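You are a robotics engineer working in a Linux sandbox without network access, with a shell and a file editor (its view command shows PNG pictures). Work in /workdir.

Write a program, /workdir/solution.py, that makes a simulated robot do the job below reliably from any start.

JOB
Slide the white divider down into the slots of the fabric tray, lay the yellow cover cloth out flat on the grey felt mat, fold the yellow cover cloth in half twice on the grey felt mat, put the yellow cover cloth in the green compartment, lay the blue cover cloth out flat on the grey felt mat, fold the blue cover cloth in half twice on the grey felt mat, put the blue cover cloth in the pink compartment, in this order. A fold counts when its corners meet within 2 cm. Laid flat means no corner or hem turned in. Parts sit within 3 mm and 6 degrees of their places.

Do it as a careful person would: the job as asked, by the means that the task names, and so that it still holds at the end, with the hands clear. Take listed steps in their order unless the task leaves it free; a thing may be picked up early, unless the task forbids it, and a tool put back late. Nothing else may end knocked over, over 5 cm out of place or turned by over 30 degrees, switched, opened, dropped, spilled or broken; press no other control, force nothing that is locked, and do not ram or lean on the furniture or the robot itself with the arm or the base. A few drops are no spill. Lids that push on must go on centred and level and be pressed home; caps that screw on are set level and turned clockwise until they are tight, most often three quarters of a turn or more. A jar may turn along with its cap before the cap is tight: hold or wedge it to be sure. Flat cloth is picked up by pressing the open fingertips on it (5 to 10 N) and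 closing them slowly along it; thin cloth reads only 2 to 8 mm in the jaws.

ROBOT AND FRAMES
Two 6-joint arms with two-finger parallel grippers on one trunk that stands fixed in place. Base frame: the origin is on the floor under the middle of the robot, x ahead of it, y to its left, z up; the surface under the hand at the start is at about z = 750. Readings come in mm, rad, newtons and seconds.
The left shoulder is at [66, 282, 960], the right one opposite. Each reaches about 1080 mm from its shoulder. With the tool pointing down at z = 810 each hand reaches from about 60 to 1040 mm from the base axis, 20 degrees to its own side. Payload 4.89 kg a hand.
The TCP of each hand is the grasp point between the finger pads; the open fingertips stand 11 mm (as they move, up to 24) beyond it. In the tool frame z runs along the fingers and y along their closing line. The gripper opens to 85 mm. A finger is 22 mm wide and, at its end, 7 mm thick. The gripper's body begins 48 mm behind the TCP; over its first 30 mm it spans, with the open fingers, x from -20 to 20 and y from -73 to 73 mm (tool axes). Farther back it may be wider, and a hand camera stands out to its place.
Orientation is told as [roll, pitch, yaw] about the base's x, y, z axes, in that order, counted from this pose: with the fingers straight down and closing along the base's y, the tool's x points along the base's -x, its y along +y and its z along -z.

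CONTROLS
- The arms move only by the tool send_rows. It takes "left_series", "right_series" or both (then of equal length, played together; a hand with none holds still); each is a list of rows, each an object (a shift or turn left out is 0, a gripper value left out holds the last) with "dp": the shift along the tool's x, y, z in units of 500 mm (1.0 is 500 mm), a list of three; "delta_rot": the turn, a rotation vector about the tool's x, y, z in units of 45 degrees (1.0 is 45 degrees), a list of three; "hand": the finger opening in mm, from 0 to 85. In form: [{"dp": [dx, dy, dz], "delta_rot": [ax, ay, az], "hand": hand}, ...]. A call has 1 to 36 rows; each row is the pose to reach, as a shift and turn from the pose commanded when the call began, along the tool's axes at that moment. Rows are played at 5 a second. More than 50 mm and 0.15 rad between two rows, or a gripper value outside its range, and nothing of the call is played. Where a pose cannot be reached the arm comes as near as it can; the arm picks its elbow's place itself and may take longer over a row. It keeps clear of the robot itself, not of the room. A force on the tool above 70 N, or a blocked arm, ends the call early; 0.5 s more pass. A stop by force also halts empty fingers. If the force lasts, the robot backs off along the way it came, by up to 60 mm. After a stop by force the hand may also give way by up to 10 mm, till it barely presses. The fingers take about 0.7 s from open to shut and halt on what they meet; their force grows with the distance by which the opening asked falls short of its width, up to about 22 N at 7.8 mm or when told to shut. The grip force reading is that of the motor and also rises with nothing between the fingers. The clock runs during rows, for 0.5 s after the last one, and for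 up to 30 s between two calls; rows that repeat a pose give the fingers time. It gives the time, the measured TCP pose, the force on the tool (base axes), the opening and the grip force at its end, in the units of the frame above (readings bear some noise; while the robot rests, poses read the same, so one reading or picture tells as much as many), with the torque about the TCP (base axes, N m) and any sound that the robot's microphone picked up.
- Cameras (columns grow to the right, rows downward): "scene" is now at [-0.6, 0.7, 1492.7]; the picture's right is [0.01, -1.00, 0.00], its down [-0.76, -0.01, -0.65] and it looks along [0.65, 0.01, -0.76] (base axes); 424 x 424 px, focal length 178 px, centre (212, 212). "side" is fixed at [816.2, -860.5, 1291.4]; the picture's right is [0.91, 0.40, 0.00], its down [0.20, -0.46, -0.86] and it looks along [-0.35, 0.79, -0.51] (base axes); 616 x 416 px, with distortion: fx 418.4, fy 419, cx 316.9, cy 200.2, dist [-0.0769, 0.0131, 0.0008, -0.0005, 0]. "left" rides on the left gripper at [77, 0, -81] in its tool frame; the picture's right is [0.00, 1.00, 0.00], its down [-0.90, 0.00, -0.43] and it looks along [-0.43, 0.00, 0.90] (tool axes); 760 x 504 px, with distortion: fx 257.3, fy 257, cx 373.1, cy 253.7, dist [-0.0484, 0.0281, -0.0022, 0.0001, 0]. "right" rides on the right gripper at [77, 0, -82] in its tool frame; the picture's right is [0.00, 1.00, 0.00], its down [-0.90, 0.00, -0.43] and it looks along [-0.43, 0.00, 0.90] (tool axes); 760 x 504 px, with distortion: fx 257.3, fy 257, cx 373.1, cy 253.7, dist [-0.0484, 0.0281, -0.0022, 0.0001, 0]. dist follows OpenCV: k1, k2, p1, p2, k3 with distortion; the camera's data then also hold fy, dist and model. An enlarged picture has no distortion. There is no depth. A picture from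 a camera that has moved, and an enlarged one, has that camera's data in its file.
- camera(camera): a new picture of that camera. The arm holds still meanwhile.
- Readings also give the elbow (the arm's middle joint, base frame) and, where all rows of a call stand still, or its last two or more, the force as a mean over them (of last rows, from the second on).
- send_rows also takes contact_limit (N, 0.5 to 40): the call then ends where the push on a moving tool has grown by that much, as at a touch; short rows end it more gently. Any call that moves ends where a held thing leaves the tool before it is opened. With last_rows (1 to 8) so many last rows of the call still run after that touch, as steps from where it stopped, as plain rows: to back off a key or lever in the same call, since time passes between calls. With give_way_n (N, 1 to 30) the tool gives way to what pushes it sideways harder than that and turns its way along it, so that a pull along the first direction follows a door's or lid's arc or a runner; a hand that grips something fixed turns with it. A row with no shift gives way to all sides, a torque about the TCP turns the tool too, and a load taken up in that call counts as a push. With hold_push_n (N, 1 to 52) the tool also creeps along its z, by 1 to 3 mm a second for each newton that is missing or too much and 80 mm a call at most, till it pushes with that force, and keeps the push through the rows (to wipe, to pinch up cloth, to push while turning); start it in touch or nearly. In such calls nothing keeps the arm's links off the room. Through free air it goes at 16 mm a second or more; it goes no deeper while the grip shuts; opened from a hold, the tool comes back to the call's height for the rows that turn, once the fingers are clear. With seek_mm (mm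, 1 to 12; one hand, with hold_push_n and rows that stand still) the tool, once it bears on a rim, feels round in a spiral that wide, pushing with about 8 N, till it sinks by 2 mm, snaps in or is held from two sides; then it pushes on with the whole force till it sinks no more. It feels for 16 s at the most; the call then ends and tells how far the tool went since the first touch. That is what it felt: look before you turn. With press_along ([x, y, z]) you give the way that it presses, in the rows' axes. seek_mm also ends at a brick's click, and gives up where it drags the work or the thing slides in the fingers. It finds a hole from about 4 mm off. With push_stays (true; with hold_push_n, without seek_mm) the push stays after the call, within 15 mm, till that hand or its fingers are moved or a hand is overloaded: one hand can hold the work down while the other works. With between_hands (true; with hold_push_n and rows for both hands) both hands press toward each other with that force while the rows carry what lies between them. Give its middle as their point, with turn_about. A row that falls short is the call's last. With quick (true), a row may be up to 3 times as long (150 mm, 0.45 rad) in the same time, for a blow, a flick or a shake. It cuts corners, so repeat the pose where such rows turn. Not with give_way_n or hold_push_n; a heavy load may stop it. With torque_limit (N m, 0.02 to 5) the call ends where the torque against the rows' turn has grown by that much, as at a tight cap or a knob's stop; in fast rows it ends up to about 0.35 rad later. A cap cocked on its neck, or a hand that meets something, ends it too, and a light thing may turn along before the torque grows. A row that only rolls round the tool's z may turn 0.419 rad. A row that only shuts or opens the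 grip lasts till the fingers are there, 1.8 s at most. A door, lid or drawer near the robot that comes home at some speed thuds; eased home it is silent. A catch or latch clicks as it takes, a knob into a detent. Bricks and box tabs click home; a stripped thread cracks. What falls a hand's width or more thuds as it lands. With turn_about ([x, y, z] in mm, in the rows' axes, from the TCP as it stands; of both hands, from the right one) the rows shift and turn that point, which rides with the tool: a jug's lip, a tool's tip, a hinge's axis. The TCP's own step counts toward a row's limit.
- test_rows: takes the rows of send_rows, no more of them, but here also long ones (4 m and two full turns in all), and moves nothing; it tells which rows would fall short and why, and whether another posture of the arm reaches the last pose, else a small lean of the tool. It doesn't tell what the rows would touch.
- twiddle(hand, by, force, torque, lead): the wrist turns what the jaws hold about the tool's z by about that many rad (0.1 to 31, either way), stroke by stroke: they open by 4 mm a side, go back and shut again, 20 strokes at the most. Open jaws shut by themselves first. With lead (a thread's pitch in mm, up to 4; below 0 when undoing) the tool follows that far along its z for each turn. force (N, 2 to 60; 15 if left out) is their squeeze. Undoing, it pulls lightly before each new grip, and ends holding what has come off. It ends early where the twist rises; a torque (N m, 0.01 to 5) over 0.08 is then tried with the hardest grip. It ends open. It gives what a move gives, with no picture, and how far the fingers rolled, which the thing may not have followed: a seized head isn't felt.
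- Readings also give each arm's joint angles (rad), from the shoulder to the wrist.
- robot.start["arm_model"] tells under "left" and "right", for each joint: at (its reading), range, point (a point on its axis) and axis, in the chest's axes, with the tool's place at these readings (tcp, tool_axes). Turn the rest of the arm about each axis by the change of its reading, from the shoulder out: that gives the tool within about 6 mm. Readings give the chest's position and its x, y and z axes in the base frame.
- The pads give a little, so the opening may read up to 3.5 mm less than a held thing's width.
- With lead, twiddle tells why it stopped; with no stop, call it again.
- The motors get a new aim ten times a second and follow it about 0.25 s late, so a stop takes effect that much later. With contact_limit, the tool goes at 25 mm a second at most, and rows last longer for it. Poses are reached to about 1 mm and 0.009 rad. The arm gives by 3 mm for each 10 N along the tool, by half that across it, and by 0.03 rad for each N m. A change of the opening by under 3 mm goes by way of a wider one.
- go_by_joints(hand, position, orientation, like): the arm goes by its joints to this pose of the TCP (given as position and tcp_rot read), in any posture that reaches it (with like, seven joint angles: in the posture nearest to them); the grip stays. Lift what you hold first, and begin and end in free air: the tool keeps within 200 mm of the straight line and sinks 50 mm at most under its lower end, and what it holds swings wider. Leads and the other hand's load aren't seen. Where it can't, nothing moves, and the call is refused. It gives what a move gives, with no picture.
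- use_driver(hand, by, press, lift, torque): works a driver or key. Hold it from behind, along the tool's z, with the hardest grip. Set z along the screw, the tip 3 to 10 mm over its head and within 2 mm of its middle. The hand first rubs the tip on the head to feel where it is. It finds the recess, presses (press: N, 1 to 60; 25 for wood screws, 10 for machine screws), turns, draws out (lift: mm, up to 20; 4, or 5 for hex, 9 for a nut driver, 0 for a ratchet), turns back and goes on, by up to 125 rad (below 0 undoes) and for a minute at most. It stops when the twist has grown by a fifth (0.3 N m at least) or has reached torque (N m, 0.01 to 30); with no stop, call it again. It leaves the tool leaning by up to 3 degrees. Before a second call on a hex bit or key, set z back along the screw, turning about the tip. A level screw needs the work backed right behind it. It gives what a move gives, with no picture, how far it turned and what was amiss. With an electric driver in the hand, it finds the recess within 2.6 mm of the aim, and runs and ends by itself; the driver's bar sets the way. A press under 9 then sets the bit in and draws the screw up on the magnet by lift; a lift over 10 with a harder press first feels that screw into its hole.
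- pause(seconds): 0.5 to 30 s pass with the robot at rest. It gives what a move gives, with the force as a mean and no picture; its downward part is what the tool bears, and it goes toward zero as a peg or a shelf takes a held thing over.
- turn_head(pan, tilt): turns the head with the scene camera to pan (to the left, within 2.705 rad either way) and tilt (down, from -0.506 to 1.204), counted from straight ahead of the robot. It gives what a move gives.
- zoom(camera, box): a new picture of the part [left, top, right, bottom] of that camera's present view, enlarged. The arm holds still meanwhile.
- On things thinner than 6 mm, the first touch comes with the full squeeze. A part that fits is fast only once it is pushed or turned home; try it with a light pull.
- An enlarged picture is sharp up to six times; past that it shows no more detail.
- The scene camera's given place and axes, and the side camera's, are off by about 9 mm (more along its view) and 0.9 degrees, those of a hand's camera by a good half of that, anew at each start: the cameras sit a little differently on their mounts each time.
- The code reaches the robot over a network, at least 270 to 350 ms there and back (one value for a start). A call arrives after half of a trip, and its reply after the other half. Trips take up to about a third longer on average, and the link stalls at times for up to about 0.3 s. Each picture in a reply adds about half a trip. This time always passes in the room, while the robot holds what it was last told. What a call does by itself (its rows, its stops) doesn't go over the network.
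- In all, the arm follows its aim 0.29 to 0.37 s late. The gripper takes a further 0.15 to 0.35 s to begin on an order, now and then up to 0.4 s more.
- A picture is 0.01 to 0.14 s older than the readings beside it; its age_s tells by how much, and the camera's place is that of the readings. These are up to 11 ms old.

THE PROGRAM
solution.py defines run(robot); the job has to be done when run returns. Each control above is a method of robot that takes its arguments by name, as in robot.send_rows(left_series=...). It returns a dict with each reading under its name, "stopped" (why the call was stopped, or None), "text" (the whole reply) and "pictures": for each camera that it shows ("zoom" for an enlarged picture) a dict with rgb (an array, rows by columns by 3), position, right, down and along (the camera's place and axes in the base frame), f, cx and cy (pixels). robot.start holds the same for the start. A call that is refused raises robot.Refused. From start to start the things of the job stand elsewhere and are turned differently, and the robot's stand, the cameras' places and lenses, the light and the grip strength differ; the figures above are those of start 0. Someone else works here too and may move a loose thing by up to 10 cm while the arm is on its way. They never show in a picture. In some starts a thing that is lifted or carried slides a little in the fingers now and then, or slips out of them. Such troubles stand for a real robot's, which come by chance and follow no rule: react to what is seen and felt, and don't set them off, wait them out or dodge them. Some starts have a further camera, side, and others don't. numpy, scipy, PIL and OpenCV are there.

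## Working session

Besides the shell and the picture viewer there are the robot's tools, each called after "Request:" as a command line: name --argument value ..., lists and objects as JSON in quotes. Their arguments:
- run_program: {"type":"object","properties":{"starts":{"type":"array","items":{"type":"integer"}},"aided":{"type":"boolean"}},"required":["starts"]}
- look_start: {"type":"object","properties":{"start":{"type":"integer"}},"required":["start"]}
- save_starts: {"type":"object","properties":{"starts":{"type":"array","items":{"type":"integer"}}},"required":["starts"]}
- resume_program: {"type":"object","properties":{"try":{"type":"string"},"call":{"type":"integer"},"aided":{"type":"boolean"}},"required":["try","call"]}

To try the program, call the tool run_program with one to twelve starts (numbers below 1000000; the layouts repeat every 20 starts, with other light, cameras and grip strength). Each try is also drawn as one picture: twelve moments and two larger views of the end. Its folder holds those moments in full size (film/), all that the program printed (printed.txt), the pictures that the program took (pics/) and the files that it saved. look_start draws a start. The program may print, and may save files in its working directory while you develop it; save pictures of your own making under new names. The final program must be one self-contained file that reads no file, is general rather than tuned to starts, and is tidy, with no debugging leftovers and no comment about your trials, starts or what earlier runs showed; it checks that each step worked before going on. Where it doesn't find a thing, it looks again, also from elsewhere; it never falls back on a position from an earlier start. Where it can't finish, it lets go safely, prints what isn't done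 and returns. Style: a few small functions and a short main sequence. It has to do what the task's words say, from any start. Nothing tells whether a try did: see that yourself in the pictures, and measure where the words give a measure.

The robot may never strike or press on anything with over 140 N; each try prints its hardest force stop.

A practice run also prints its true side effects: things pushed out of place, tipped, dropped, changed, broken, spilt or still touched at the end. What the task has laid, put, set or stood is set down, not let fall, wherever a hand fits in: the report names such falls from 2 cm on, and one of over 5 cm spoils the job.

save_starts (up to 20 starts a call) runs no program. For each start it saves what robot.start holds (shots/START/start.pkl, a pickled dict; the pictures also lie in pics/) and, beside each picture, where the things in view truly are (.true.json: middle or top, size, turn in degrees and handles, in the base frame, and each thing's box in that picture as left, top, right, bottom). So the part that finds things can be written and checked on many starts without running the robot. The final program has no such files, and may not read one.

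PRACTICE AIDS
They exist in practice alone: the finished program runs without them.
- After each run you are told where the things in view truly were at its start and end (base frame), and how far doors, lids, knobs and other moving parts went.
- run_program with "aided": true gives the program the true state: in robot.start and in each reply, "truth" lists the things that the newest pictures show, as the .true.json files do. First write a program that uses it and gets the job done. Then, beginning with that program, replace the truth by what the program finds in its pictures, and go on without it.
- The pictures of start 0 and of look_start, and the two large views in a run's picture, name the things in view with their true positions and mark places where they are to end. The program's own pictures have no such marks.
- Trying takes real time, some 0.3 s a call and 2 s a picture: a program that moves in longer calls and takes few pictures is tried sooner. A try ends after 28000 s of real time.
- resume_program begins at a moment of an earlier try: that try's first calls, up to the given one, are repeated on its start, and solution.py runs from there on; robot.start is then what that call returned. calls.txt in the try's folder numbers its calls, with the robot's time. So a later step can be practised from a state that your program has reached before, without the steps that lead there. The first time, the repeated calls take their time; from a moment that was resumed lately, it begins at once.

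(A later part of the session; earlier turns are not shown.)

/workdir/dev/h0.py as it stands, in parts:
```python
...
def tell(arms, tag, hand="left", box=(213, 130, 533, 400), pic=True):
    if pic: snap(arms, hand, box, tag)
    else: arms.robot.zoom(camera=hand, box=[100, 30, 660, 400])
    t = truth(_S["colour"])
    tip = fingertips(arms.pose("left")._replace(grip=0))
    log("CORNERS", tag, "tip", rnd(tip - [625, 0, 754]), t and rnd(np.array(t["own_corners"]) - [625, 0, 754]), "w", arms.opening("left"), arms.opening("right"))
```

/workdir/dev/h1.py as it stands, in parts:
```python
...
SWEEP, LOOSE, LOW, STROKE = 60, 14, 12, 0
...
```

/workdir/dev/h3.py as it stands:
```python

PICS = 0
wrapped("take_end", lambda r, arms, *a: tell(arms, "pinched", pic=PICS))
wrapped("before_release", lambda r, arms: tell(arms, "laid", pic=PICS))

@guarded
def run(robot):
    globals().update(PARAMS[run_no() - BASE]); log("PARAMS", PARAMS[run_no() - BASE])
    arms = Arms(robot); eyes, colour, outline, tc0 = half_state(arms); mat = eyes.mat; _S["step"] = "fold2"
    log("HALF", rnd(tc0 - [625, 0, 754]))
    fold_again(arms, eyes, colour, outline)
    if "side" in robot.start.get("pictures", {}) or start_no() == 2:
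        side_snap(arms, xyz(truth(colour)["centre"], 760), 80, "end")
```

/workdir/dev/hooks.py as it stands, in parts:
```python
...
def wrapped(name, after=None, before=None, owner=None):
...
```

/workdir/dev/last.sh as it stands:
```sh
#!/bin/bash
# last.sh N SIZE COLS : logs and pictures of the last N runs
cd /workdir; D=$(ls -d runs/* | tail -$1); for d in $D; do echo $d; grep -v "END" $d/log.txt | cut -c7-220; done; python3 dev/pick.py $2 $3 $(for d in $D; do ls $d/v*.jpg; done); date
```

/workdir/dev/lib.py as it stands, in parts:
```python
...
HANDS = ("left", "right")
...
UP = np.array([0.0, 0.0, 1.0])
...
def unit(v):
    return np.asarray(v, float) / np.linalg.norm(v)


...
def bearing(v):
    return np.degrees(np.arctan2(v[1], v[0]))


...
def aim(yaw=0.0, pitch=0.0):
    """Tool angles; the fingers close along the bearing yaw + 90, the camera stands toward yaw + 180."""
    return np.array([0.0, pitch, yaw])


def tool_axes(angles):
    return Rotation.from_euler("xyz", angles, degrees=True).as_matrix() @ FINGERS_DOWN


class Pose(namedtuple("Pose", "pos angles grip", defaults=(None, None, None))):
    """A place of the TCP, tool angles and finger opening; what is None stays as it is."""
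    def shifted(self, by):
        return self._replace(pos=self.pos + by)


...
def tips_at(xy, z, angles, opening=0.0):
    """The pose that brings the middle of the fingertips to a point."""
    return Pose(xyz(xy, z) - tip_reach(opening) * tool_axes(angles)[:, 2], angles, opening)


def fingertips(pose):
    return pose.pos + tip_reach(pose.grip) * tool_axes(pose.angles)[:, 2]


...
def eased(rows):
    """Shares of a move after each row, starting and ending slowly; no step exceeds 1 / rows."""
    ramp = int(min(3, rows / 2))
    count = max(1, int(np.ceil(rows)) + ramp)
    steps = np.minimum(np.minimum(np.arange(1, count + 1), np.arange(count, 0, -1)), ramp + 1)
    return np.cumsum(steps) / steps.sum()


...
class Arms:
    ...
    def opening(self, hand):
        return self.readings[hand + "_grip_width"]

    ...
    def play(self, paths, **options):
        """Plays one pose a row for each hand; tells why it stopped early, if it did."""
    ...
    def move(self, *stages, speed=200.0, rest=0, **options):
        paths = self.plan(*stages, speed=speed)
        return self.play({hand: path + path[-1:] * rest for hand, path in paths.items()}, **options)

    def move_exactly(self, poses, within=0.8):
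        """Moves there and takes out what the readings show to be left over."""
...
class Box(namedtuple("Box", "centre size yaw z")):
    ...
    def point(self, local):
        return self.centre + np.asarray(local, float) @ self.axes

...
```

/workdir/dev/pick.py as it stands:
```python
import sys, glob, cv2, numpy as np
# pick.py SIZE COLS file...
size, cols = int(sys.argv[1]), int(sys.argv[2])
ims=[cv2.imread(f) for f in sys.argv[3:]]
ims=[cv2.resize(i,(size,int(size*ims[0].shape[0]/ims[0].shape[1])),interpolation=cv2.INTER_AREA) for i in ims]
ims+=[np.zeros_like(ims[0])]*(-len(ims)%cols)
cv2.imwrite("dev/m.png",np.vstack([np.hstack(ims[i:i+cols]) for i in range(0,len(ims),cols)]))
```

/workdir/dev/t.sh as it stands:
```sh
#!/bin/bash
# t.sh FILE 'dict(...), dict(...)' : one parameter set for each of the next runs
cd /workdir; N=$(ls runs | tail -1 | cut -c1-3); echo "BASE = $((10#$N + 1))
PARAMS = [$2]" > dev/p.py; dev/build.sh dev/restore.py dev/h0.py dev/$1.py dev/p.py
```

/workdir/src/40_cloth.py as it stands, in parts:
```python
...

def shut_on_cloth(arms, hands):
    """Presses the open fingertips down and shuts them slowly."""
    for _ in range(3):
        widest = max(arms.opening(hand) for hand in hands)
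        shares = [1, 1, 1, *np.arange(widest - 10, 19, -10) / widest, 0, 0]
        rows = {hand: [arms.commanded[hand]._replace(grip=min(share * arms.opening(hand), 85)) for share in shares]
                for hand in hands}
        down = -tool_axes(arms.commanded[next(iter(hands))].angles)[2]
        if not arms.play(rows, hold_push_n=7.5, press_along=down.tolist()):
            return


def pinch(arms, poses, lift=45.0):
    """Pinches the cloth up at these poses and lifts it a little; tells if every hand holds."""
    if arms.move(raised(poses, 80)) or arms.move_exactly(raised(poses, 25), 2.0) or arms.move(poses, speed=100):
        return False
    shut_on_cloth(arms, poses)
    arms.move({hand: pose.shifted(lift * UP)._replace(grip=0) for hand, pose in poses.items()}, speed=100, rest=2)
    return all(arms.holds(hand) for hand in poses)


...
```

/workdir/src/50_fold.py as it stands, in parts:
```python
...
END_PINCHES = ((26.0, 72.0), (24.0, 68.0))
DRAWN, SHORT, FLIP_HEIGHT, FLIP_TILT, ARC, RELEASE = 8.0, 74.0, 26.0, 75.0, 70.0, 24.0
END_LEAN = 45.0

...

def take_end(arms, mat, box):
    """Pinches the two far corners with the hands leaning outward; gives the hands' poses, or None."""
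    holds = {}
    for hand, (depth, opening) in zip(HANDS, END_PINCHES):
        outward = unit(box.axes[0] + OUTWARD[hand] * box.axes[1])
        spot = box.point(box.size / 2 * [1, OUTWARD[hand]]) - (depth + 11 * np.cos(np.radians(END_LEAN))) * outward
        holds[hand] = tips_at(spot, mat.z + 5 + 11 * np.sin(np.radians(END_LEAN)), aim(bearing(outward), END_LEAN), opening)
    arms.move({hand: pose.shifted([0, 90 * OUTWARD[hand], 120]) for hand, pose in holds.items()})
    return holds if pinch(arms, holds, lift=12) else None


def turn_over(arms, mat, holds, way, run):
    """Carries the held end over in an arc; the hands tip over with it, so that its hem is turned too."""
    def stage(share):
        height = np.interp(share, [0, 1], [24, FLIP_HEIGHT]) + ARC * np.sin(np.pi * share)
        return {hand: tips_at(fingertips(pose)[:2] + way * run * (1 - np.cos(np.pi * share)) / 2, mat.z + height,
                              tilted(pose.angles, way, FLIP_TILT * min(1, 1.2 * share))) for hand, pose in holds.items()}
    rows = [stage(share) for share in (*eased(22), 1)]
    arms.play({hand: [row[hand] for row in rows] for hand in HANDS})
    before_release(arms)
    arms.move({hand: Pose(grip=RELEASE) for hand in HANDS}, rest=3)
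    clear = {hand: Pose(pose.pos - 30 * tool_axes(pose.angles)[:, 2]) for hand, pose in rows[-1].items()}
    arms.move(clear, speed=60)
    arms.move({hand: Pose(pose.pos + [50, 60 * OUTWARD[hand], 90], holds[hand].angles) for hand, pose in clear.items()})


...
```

Request:
resume_program --try "059_start10" --call 93 --aided true

```text
start 10: the program ran to its end; ended at 285 s after 15 calls; force stops 0; side effects: none; picture: runs/076_start10/film.png
truly, at the start (base frame, mm): white divider middle [629.0, -497.0, 779.0], turned 21.0 degrees; yellow cover cloth middle [556.0, 307.0, 767.0], its own corners [[517.0, 301.0, 752.0], [540.0, 397.0, 751.0], [505.0, 247.0, 774.0], [600.0, 181.0, 751.0]], 27% lying open; grey felt mat top [625.0, -15.0, 754.0], turned -90.0 degrees; green compartment top [723.0, -315.0, 757.0], turned -90.0 degrees; blue cover cloth middle [750.0, 308.0, 766.0], its own corners [[645.0, 335.0, 751.0], [712.0, 268.0, 751.0], [785.0, 182.0, 751.0], [804.0, 389.0, 751.0]], 35% lying open; pink compartment top [544.0, -315.0, 757.0], turned -90.0 degrees; fabric tray middle [633.0, -315.0, 770.0], turned -90.0 degrees; slotted stand middle [629.0, -497.0, 760.0], turned -69.0 degrees; light switch rocker middle [1036.0, 200.0, 1143.0], turned to 7.0 degrees (shut -7.0, open 7.0)
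truly, at the end (base frame, mm): white divider middle [629.0, -497.0, 779.0], turned 21.0 degrees; yellow cover cloth middle [563.0, -52.0, 761.0], its own corners [[492.0, 6.0, 783.0], [503.0, 14.0, 757.0], [501.0, 9.0, 758.0], [517.0, 14.0, 782.0]], 26% lying open; grey felt mat top [625.0, -15.0, 754.0], turned -90.0 degrees; green compartment top [723.0, -315.0, 757.0], turned -90.0 degrees; blue cover cloth middle [750.0, 308.0, 766.0], its own corners [[645.0, 335.0, 751.0], [712.0, 268.0, 751.0], [785.0, 182.0, 751.0], [804.0, 389.0, 751.0]], 35% lying open; pink compartment top [544.0, -315.0, 757.0], turned -90.0 degrees; fabric tray middle [633.0, -315.0, 770.0], turned -90.0 degrees
truly, parts that move: light switch rocker turns from -7 (shut) to 7 (open) degrees: 7 at the start, 7 to 7 on the way, 7 at the end
```

Request:
resume_program --try "049_start2" --call 133 --aided true

```text
start 2: the program ran to its end; ended at 396 s after 16 calls; force stops 0; side effects: none; picture: runs/077_start2/film.png
truly, at the start (base frame, mm): white divider middle [615.0, -475.0, 779.0], turned -13.0 degrees; yellow cover cloth middle [556.0, 307.0, 767.0], its own corners [[517.0, 301.0, 752.0], [540.0, 397.0, 751.0], [505.0, 247.0, 774.0], [600.0, 181.0, 751.0]], 27% lying open; grey felt mat top [625.0, -15.0, 754.0], turned -90.0 degrees; green compartment top [723.0, -315.0, 757.0], turned -90.0 degrees; blue cover cloth middle [750.0, 308.0, 766.0], its own corners [[645.0, 335.0, 751.0], [712.0, 268.0, 751.0], [785.0, 182.0, 751.0], [804.0, 389.0, 751.0]], 35% lying open; pink compartment top [544.0, -315.0, 757.0], turned -90.0 degrees; fabric tray middle [633.0, -315.0, 770.0], turned -90.0 degrees; slotted stand middle [615.0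, -475.0, 760.0], turned -103.0 degrees; light switch rocker middle [1036.0, 200.0, 1143.0], turned to 7.0 degrees (shut -7.0, open 7.0)
truly, at the end (base frame, mm): white divider middle [632.0, -315.0, 780.0], turned -90.0 degrees; yellow cover cloth middle [570.0, -57.0, 763.0], its own corners [[498.0, 2.0, 769.0], [497.0, 2.0, 760.0], [652.0, -60.0, 781.0], [500.0, 5.0, 781.0]], 25% lying open; grey felt mat top [625.0, -15.0, 754.0], turned -90.0 degrees; green compartment top [722.0, -315.0, 757.0], turned -90.0 degrees; blue cover cloth middle [750.0, 308.0, 766.0], its own corners [[645.0, 335.0, 751.0], [712.0, 268.0, 751.0], [785.0, 182.0, 751.0], [804.0, 389.0, 751.0]], 35% lying open; pink compartment top [543.0, -315.0, 757.0], turned -90.0 degrees; fabric tray middle [633.0, -315.0, 770.0], turned -90.0 degrees
truly, parts that move: light switch rocker turns from -7 (shut) to 7 (open) degrees: 7 at the start, 7 to 7 on the way, 7 at the end
```

```bash
cd /workdir; dev/last.sh 3 300 5
```

```text
runs/075_start9
#0 PARAMS {}
#0 HALF [[138,9,1],[135,8,14],[-140,14,5],[-140,8,2]]
#6 PINCH fold2 True l[748,0]y46o72 w3.3 g24 r[751,-110]y-44o68 w3.3 g24
#7 CORNERS pinched tip [111,-12,13] [[124,2,5],[126,3,5],[-132,18,6],[-136,10,3]] w 3.3 3.3
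#9 CORNERS laid tip [-91,-12,22] [[-76,1,30],[-78,3,35],[-128,18,8],[-132,11,4]] w 3.3 3.3
#14 SEEN v1 blue after fold2 A=0.26 box[141,140] around[152,143] short[3,1,2,7] dent-5 | open 0.26 top 799 SPREAD 33 flat33 [[6,-19,17],[-4,-1,18],[0,13,10],[-4,6,6]]
#14 RESULT fold2 True
runs/076_start10
#0 PARAMS {}
#0 HALF [[139,14,6],[-135,14,7],[-134,8,7],[141,13,6]]
#7 PINCH fold2 True l[749,-1]y45o72 w3.6 g25 r[752,-110]y-45o68 w4.0 g4
#8 CORNERS pinched tip [111,-12,14] [[131,7,9],[-124,14,6],[-126,8,7],[131,2,4]] w 3.6 4.0
#10 CORNERS laid tip [-88,-8,21] [[-78,11,39],[-122,14,5],[-124,8,6],[-73,7,37]] w 3.5 2.4
#15 SEEN v1 yellow after fold2 A=0.26 box[139,139] around[155,141] short[1,6,2,7] dent-6 | open 0.26 top 784 SPREAD 29 flat26 [[-11,-5,33],[0,3,7],[-2,-2,8],[14,3,32]]
#15 RESULT fold2 False
runs/077_start2
#0 PARAMS {}
#0 HALF [[-137,12,14],[-137,10,4],[140,11,4],[138,14,3]]
#7 PINCH fold2 True l[748,-1]y45o72 w7.9 g20 r[750,-109]y-45o68 w3.8 g6
#8 CORNERS pinched tip [110,-14,14] [[-132,5,14],[-133,5,5],[118,-5,16],[125,-2,25]] w 7.9 3.8
#10 CORNERS laid tip [-87,-11,22] [[-126,2,16],[-127,3,7],[26,-62,27],[-96,1,41]] w 8.4 3.9
#15 SEEN v1 yellow after fold2 A=0.25 box[139,139] around[155,142] short[3,1,1,18] dent-16 | open 0.25 top 796 SPREAD 168 flat167 [[-39,15,19],[-40,15,10],[115,-47,31],[-37,18,31]]
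#15 RESULT fold2 False
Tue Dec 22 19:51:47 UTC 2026
```

View /workdir/dev/m.png

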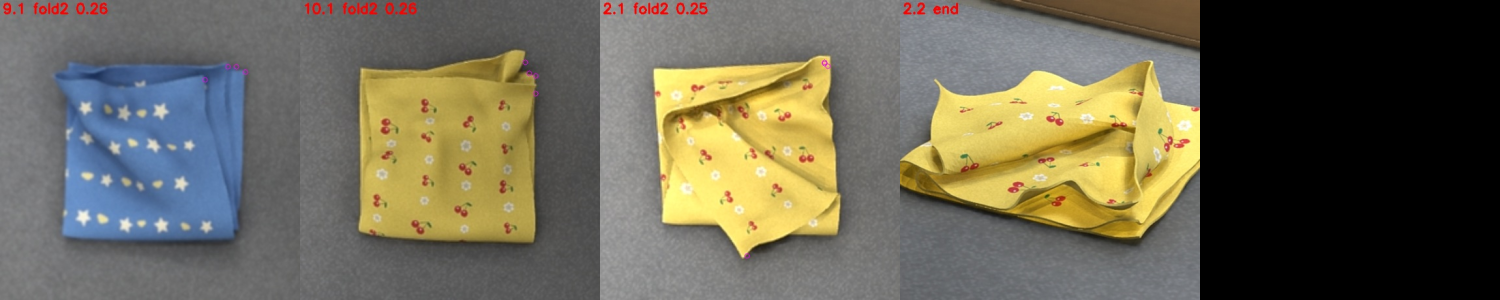

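```bash
cd /workdir; python3 - <<'EOF'
s = open('src/50_fold.py').read()
a = s.index('def take_end'); b = s.index('def turn_over')
s = s[:a] + '''def leaning(tip, outward, depth, z, opening):
    """The hand leaning outward over a corner, with the lowest edge of its fingertips at that depth and height."""
    lean = np.radians(END_LEAN)
    return tips_at(tip - (depth + 11 * np.cos(lean)) * outward, z + 11 * np.sin(lean), aim(bearing(outward), END_LEAN), opening)


def take_end(arms, mat, box):
    """Pinches the two far corners so that the hands lean outward; gives the hands' poses, or None."""
    (tip, outward), (spine, spine_outward) = ((box.point(box.size / 2 * [1, side] + shift), unit([1, side] @ box.axes))
                                              for side, shift in ((1, [0, 0]), (-1, DRAWN)))
    upright = tips_at(tip - END_PINCHES[0][0] * outward, mat.z + 5, aim(bearing(outward)), END_PINCHES[0][1])
    holds = {"left": leaning(tip, outward, LEAN_DEPTH, mat.z + 1.5, LOOSE),
             "right": leaning(spine, spine_outward, END_PINCHES[1][0], mat.z + 5, END_PINCHES[1][1])}
    arms.move({"left": upright.shifted(80 * UP), "right": holds["right"].shifted([0, -90, 100])})
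    arms.move_exactly({"left": upright.shifted(25 * UP)}, 1.5)
    arms.move({"left": upright}, speed=100)
    shut_on_cloth(arms, ["left"], LOOSE)
    stage_done(arms, "gathered")
    start = fingertips(arms.commanded["left"]._replace(grip=LOOSE))
    arms.play({"left": [tips_at((1 - t) * start[:2] + t * fingertips(holds["left"])[:2],
                                start[2] + 1 + 11 * np.sin(np.radians(t * END_LEAN)), aim(bearing(outward), t * END_LEAN), LOOSE)
                        for t in eased(6)]})
    arms.move({"left": Pose(grip=0)}, rest=3)
    arms.move({"left": Pose(arms.commanded["left"].pos + 6 * UP)})
    stage_done(arms, "leant")
    if not pinch(arms, {"right": holds["right"]}, lift=6):
        return None
    return {hand: arms.commanded[hand]._replace(grip=0) for hand in HANDS}


def stage_done(arms, name):
    pass


''' + s[b:]
s = s.replace('END_LEAN = 45.0', 'END_LEAN, LEAN_DEPTH, LOOSE = 45.0, 17.0, 10.0').replace("8.0, 74.0, 26.0", "[0, 7], 66.0, 26.0")
import re
s = re.sub("END_PINCHES = .*", "END_PINCHES = ((20.0, 64.0), (18.0, 62.0))", s)
open('src/50_fold.py', 'w').write(s)
s = open('src/40_cloth.py').read()
a = s.index('def shut_on_cloth'); b = s.index('def pinch')
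s = s[:a] + '''def shut_on_cloth(arms, hands, final=0.0):
    """Presses the open fingertips down and shuts them slowly."""
    for _ in range(3):
        widest = max(arms.opening(hand) for hand in hands)
        shares = [1, 1, 1, *np.arange(widest - 10, 19, -10) / widest, 0, 0]
        rows = {hand: [arms.commanded[hand]._replace(grip=np.clip(share * arms.opening(hand), final, 85))
                       for share in shares] for hand in hands}
        down = -tool_axes(arms.commanded[next(iter(hands))].angles)[2]
        if not arms.play(rows, hold_push_n=7.5, press_along=down.tolist()):
            return


''' + s[b:]
open('src/40_cloth.py', 'w').write(s)
s = open('dev/h3.py').read()
s = s.replace('wrapped("before_release"', 'wrapped("stage_done", lambda r, arms, name: tell(arms, name, pic=PICS, box=(273, 170, 473, 370)))\nwrapped("before_release"')
open('dev/h3.py', 'w').write(s)
EOF
dev/t.sh h3 'dict(PICS=1), dict(PICS=1), dict(PICS=1)'
```

```text
(no output)
```

Request:
resume_program --try "059_start9" --call 110 --aided true

```text
start 9: the program ran to its end; ended at 342 s after 22 calls; force stops 0; side effects: none; picture: runs/078_start9/film.png
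truly, at the start (base frame, mm): white divider middle [547.0, -490.0, 779.0], turned 24.0 degrees; yellow cover cloth middle [556.0, 307.0, 767.0], its own corners [[517.0, 301.0, 752.0], [540.0, 397.0, 751.0], [505.0, 247.0, 774.0], [600.0, 181.0, 751.0]], 27% lying open; grey felt mat top [625.0, -15.0, 754.0], turned -90.0 degrees; green compartment top [723.0, -315.0, 757.0], turned -90.0 degrees; blue cover cloth middle [750.0, 308.0, 766.0], its own corners [[645.0, 335.0, 751.0], [712.0, 268.0, 751.0], [785.0, 182.0, 751.0], [804.0, 389.0, 751.0]], 35% lying open; pink compartment top [544.0, -315.0, 757.0], turned -90.0 degrees; fabric tray middle [633.0, -315.0, 770.0], turned -90.0 degrees
truly, at the end (base frame, mm): white divider middle [547.0, -490.0, 779.0], turned 24.0 degrees; yellow cover cloth middle [556.0, 307.0, 767.0], its own corners [[517.0, 301.0, 752.0], [540.0, 397.0, 751.0], [505.0, 246.0, 773.0], [600.0, 181.0, 751.0]], 27% lying open; grey felt mat top [625.0, -15.0, 754.0], turned -90.0 degrees; green compartment top [723.0, -315.0, 757.0], turned -90.0 degrees; blue cover cloth middle [552.0, -52.0, 761.0], its own corners [[485.0, -4.0, 773.0], [478.0, 14.0, 773.0], [502.0, 22.0, 759.0], [494.0, 13.0, 755.0]], 26% lying open; pink compartment top [544.0, -315.0, 757.0], turned -90.0 degrees; fabric tray middle [633.0, -315.0, 770.0], turned -90.0 degrees
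```

Request:
resume_program --try "059_start10" --call 93 --aided true

```text
start 10: the program ran to its end; ended at 302 s after 24 calls; force stops 0; side effects: none; picture: runs/079_start10/film.png
truly, at the start (base frame, mm): white divider middle [629.0, -497.0, 779.0], turned 21.0 degrees; yellow cover cloth middle [556.0, 307.0, 767.0], its own corners [[517.0, 301.0, 752.0], [540.0, 397.0, 751.0], [505.0, 247.0, 774.0], [600.0, 181.0, 751.0]], 27% lying open; grey felt mat top [625.0, -15.0, 754.0], turned -90.0 degrees; green compartment top [723.0, -315.0, 757.0], turned -90.0 degrees; blue cover cloth middle [750.0, 308.0, 766.0], its own corners [[645.0, 335.0, 751.0], [712.0, 268.0, 751.0], [785.0, 182.0, 751.0], [804.0, 389.0, 751.0]], 35% lying open; pink compartment top [544.0, -315.0, 757.0], turned -90.0 degrees; fabric tray middle [633.0, -315.0, 770.0], turned -90.0 degrees; slotted stand middle [629.0, -497.0, 760.0], turned -69.0 degrees; light switch rocker middle [1036.0, 200.0, 1143.0], turned to 7.0 degrees (shut -7.0, open 7.0)
truly, at the end (base frame, mm): white divider middle [629.0, -497.0, 779.0], turned 21.0 degrees; yellow cover cloth middle [546.0, -44.0, 759.0], its own corners [[454.0, 17.0, 760.0], [506.0, 20.0, 755.0], [505.0, 13.0, 755.0], [465.0, 20.0, 762.0]], 29% lying open; grey felt mat top [625.0, -15.0, 754.0], turned -90.0 degrees; green compartment top [723.0, -315.0, 757.0], turned -90.0 degrees; blue cover cloth middle [750.0, 308.0, 766.0], its own corners [[645.0, 335.0, 751.0], [712.0, 268.0, 751.0], [785.0, 182.0, 751.0], [804.0, 389.0, 751.0]], 35% lying open; pink compartment top [544.0, -315.0, 757.0], turned -90.0 degrees; fabric tray middle [633.0, -315.0, 770.0], turned -90.0 degrees
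truly, parts that move: light switch rocker turns from -7 (shut) to 7 (open) degrees: 7 at the start, 7 to 7 on the way, 7 at the end
```

Request:
resume_program --try "049_start2" --call 133 --aided true

```text
start 2: the program ran to its end; ended at 409 s after 24 calls; force stops 0; side effects: none; picture: runs/080_start2/film.png
truly, at the start (base frame, mm): white divider middle [615.0, -475.0, 779.0], turned -13.0 degrees; yellow cover cloth middle [556.0, 307.0, 767.0], its own corners [[517.0, 301.0, 752.0], [540.0, 397.0, 751.0], [505.0, 247.0, 774.0], [600.0, 181.0, 751.0]], 27% lying open; grey felt mat top [625.0, -15.0, 754.0], turned -90.0 degrees; green compartment top [723.0, -315.0, 757.0], turned -90.0 degrees; blue cover cloth middle [750.0, 308.0, 766.0], its own corners [[645.0, 335.0, 751.0], [712.0, 268.0, 751.0], [785.0, 182.0, 751.0], [804.0, 389.0, 751.0]], 35% lying open; pink compartment top [544.0, -315.0, 757.0], turned -90.0 degrees; fabric tray middle [633.0, -315.0, 770.0], turned -90.0 degrees; slotted stand middle [615.0, -475.0, 760.0], turned -103.0 degrees; light switch rocker middle [1036.0, 200.0, 1143.0], turned to 7.0 degrees (shut -7.0, open 7.0)
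truly, at the end (base frame, mm): white divider middle [632.0, -315.0, 780.0], turned -90.0 degrees; yellow cover cloth middle [555.0, -54.0, 759.0], its own corners [[488.0, 6.0, 765.0], [488.0, 7.0, 758.0], [497.0, -2.0, 768.0], [485.0, 7.0, 767.0]], 26% lying open; grey felt mat top [625.0, -15.0, 754.0], turned -90.0 degrees; green compartment top [722.0, -315.0, 757.0], turned -90.0 degrees; blue cover cloth middle [750.0, 308.0, 766.0], its own corners [[645.0, 335.0, 751.0], [712.0, 268.0, 751.0], [785.0, 182.0, 751.0], [804.0, 389.0, 751.0]], 35% lying open; pink compartment top [543.0, -315.0, 757.0], turned -90.0 degrees; fabric tray middle [633.0, -315.0, 770.0], turned -90.0 degrees
truly, parts that move: light switch rocker turns from -7 (shut) to 7 (open) degrees: 7 at the start, 7 to 7 on the way, 7 at the end
```

```bash
cd /workdir; dev/last.sh 3 280 5
```

```text
runs/078_start9
#0 PARAMS {'PICS': 1}
#0 HALF [[138,9,1],[135,8,14],[-140,14,5],[-140,8,2]]
#5 CORNERS gathered tip [125,2,0] [[127,9,1],[131,3,20],[-135,17,6],[-139,9,3]] w 9.6 62.2
#9 CORNERS leant tip [122,-2,10] [[127,3,10],[135,12,21],[-126,23,5],[-134,12,4]] w 2.4 62.2
#14 PINCH fold2 True r[756,-108]y-44o62 w2.7 g24
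#15 CORNERS pinched tip [122,-2,11] [[127,3,10],[135,11,21],[-125,22,6],[-133,12,4]] w 2.4 2.7
#17 CORNERS laid tip [-91,-3,26] [[-89,2,30],[-98,10,41],[-122,22,8],[-130,13,6]] w 2.4 2.4
#22 SEEN v5 blue after fold2 A=0.27 box[147,141] around[150,148] short[7,4,6,3] dent-7 | open 0.26 top 788 SPREAD 34 flat31 [[-5,-15,23],[-12,3,23],[12,11,9],[4,2,5]]
#22 RESULT fold2 True
runs/079_start10
#0 PARAMS {'PICS': 1}
#0 HALF [[139,14,6],[-135,14,7],[-134,8,7],[141,13,6]]
#6 CORNERS gathered tip [126,-1,0] [[132,11,12],[-132,14,7],[-131,9,7],[132,11,10]] w 10.2 62.5
#10 CORNERS leant tip [123,-1,11] [[137,12,11],[-118,20,7],[-119,14,7],[134,11,11]] w 3.5 62.5
#16 PINCH fold2 True r[757,-109]y-45o62 w1.8 g25
#17 CORNERS pinched tip [122,-3,11] [[136,10,11],[-118,19,7],[-118,14,7],[134,10,10]] w 3.5 1.8
#19 CORNERS laid tip [-91,-5,21] [[-87,8,34],[-119,20,2],[-120,14,1],[-87,8,32]] w 3.5 1.8
#24 SEEN v5 yellow after fold2 A=0.29 box[160,141] around[163,144] short[3,4,12,3] dent-10 | open 0.29 top 771 SPREAD 52 flat52 [[-28,0,10],[24,2,5],[22,-4,5],[-18,2,12]]
#24 RESULT fold2 False
runs/080_start2
#0 PARAMS {'PICS': 1}
#0 HALF [[-137,12,14],[-137,10,4],[140,11,4],[138,14,3]]
#6 CORNERS gathered tip [127,0,0] [[-136,12,14],[-137,10,5],[126,-5,20],[127,-1,19]] w 7.8 61.9
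#10 CORNERS leant tip [121,-1,10] [[-136,12,14],[-137,10,5],[116,-6,38],[127,2,37]] w 2.0 61.9
#15 PINCH fold2 True r[755,-107]y-45o62 w4.7 g2
#16 CORNERS pinched tip [121,-2,11] [[-136,6,14],[-136,7,6],[116,-7,37],[127,2,39]] w 2.0 4.7
#18 CORNERS laid tip [-88,-2,26] [[-133,4,19],[-134,7,10],[-109,-7,26],[-133,-1,29]] w 2.0 2.5
#23 SEEN v5 yellow after fold2 A=0.25 box[141,139] around[144,142] short[2,2,4,6] dent-5 | open 0.26 top 781 SPREAD 16 flat15 [[-2,2,15],[-2,2,8],[8,-6,18],[-4,2,17]]
#23 RESULT fold2 True
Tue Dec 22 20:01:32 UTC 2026
```

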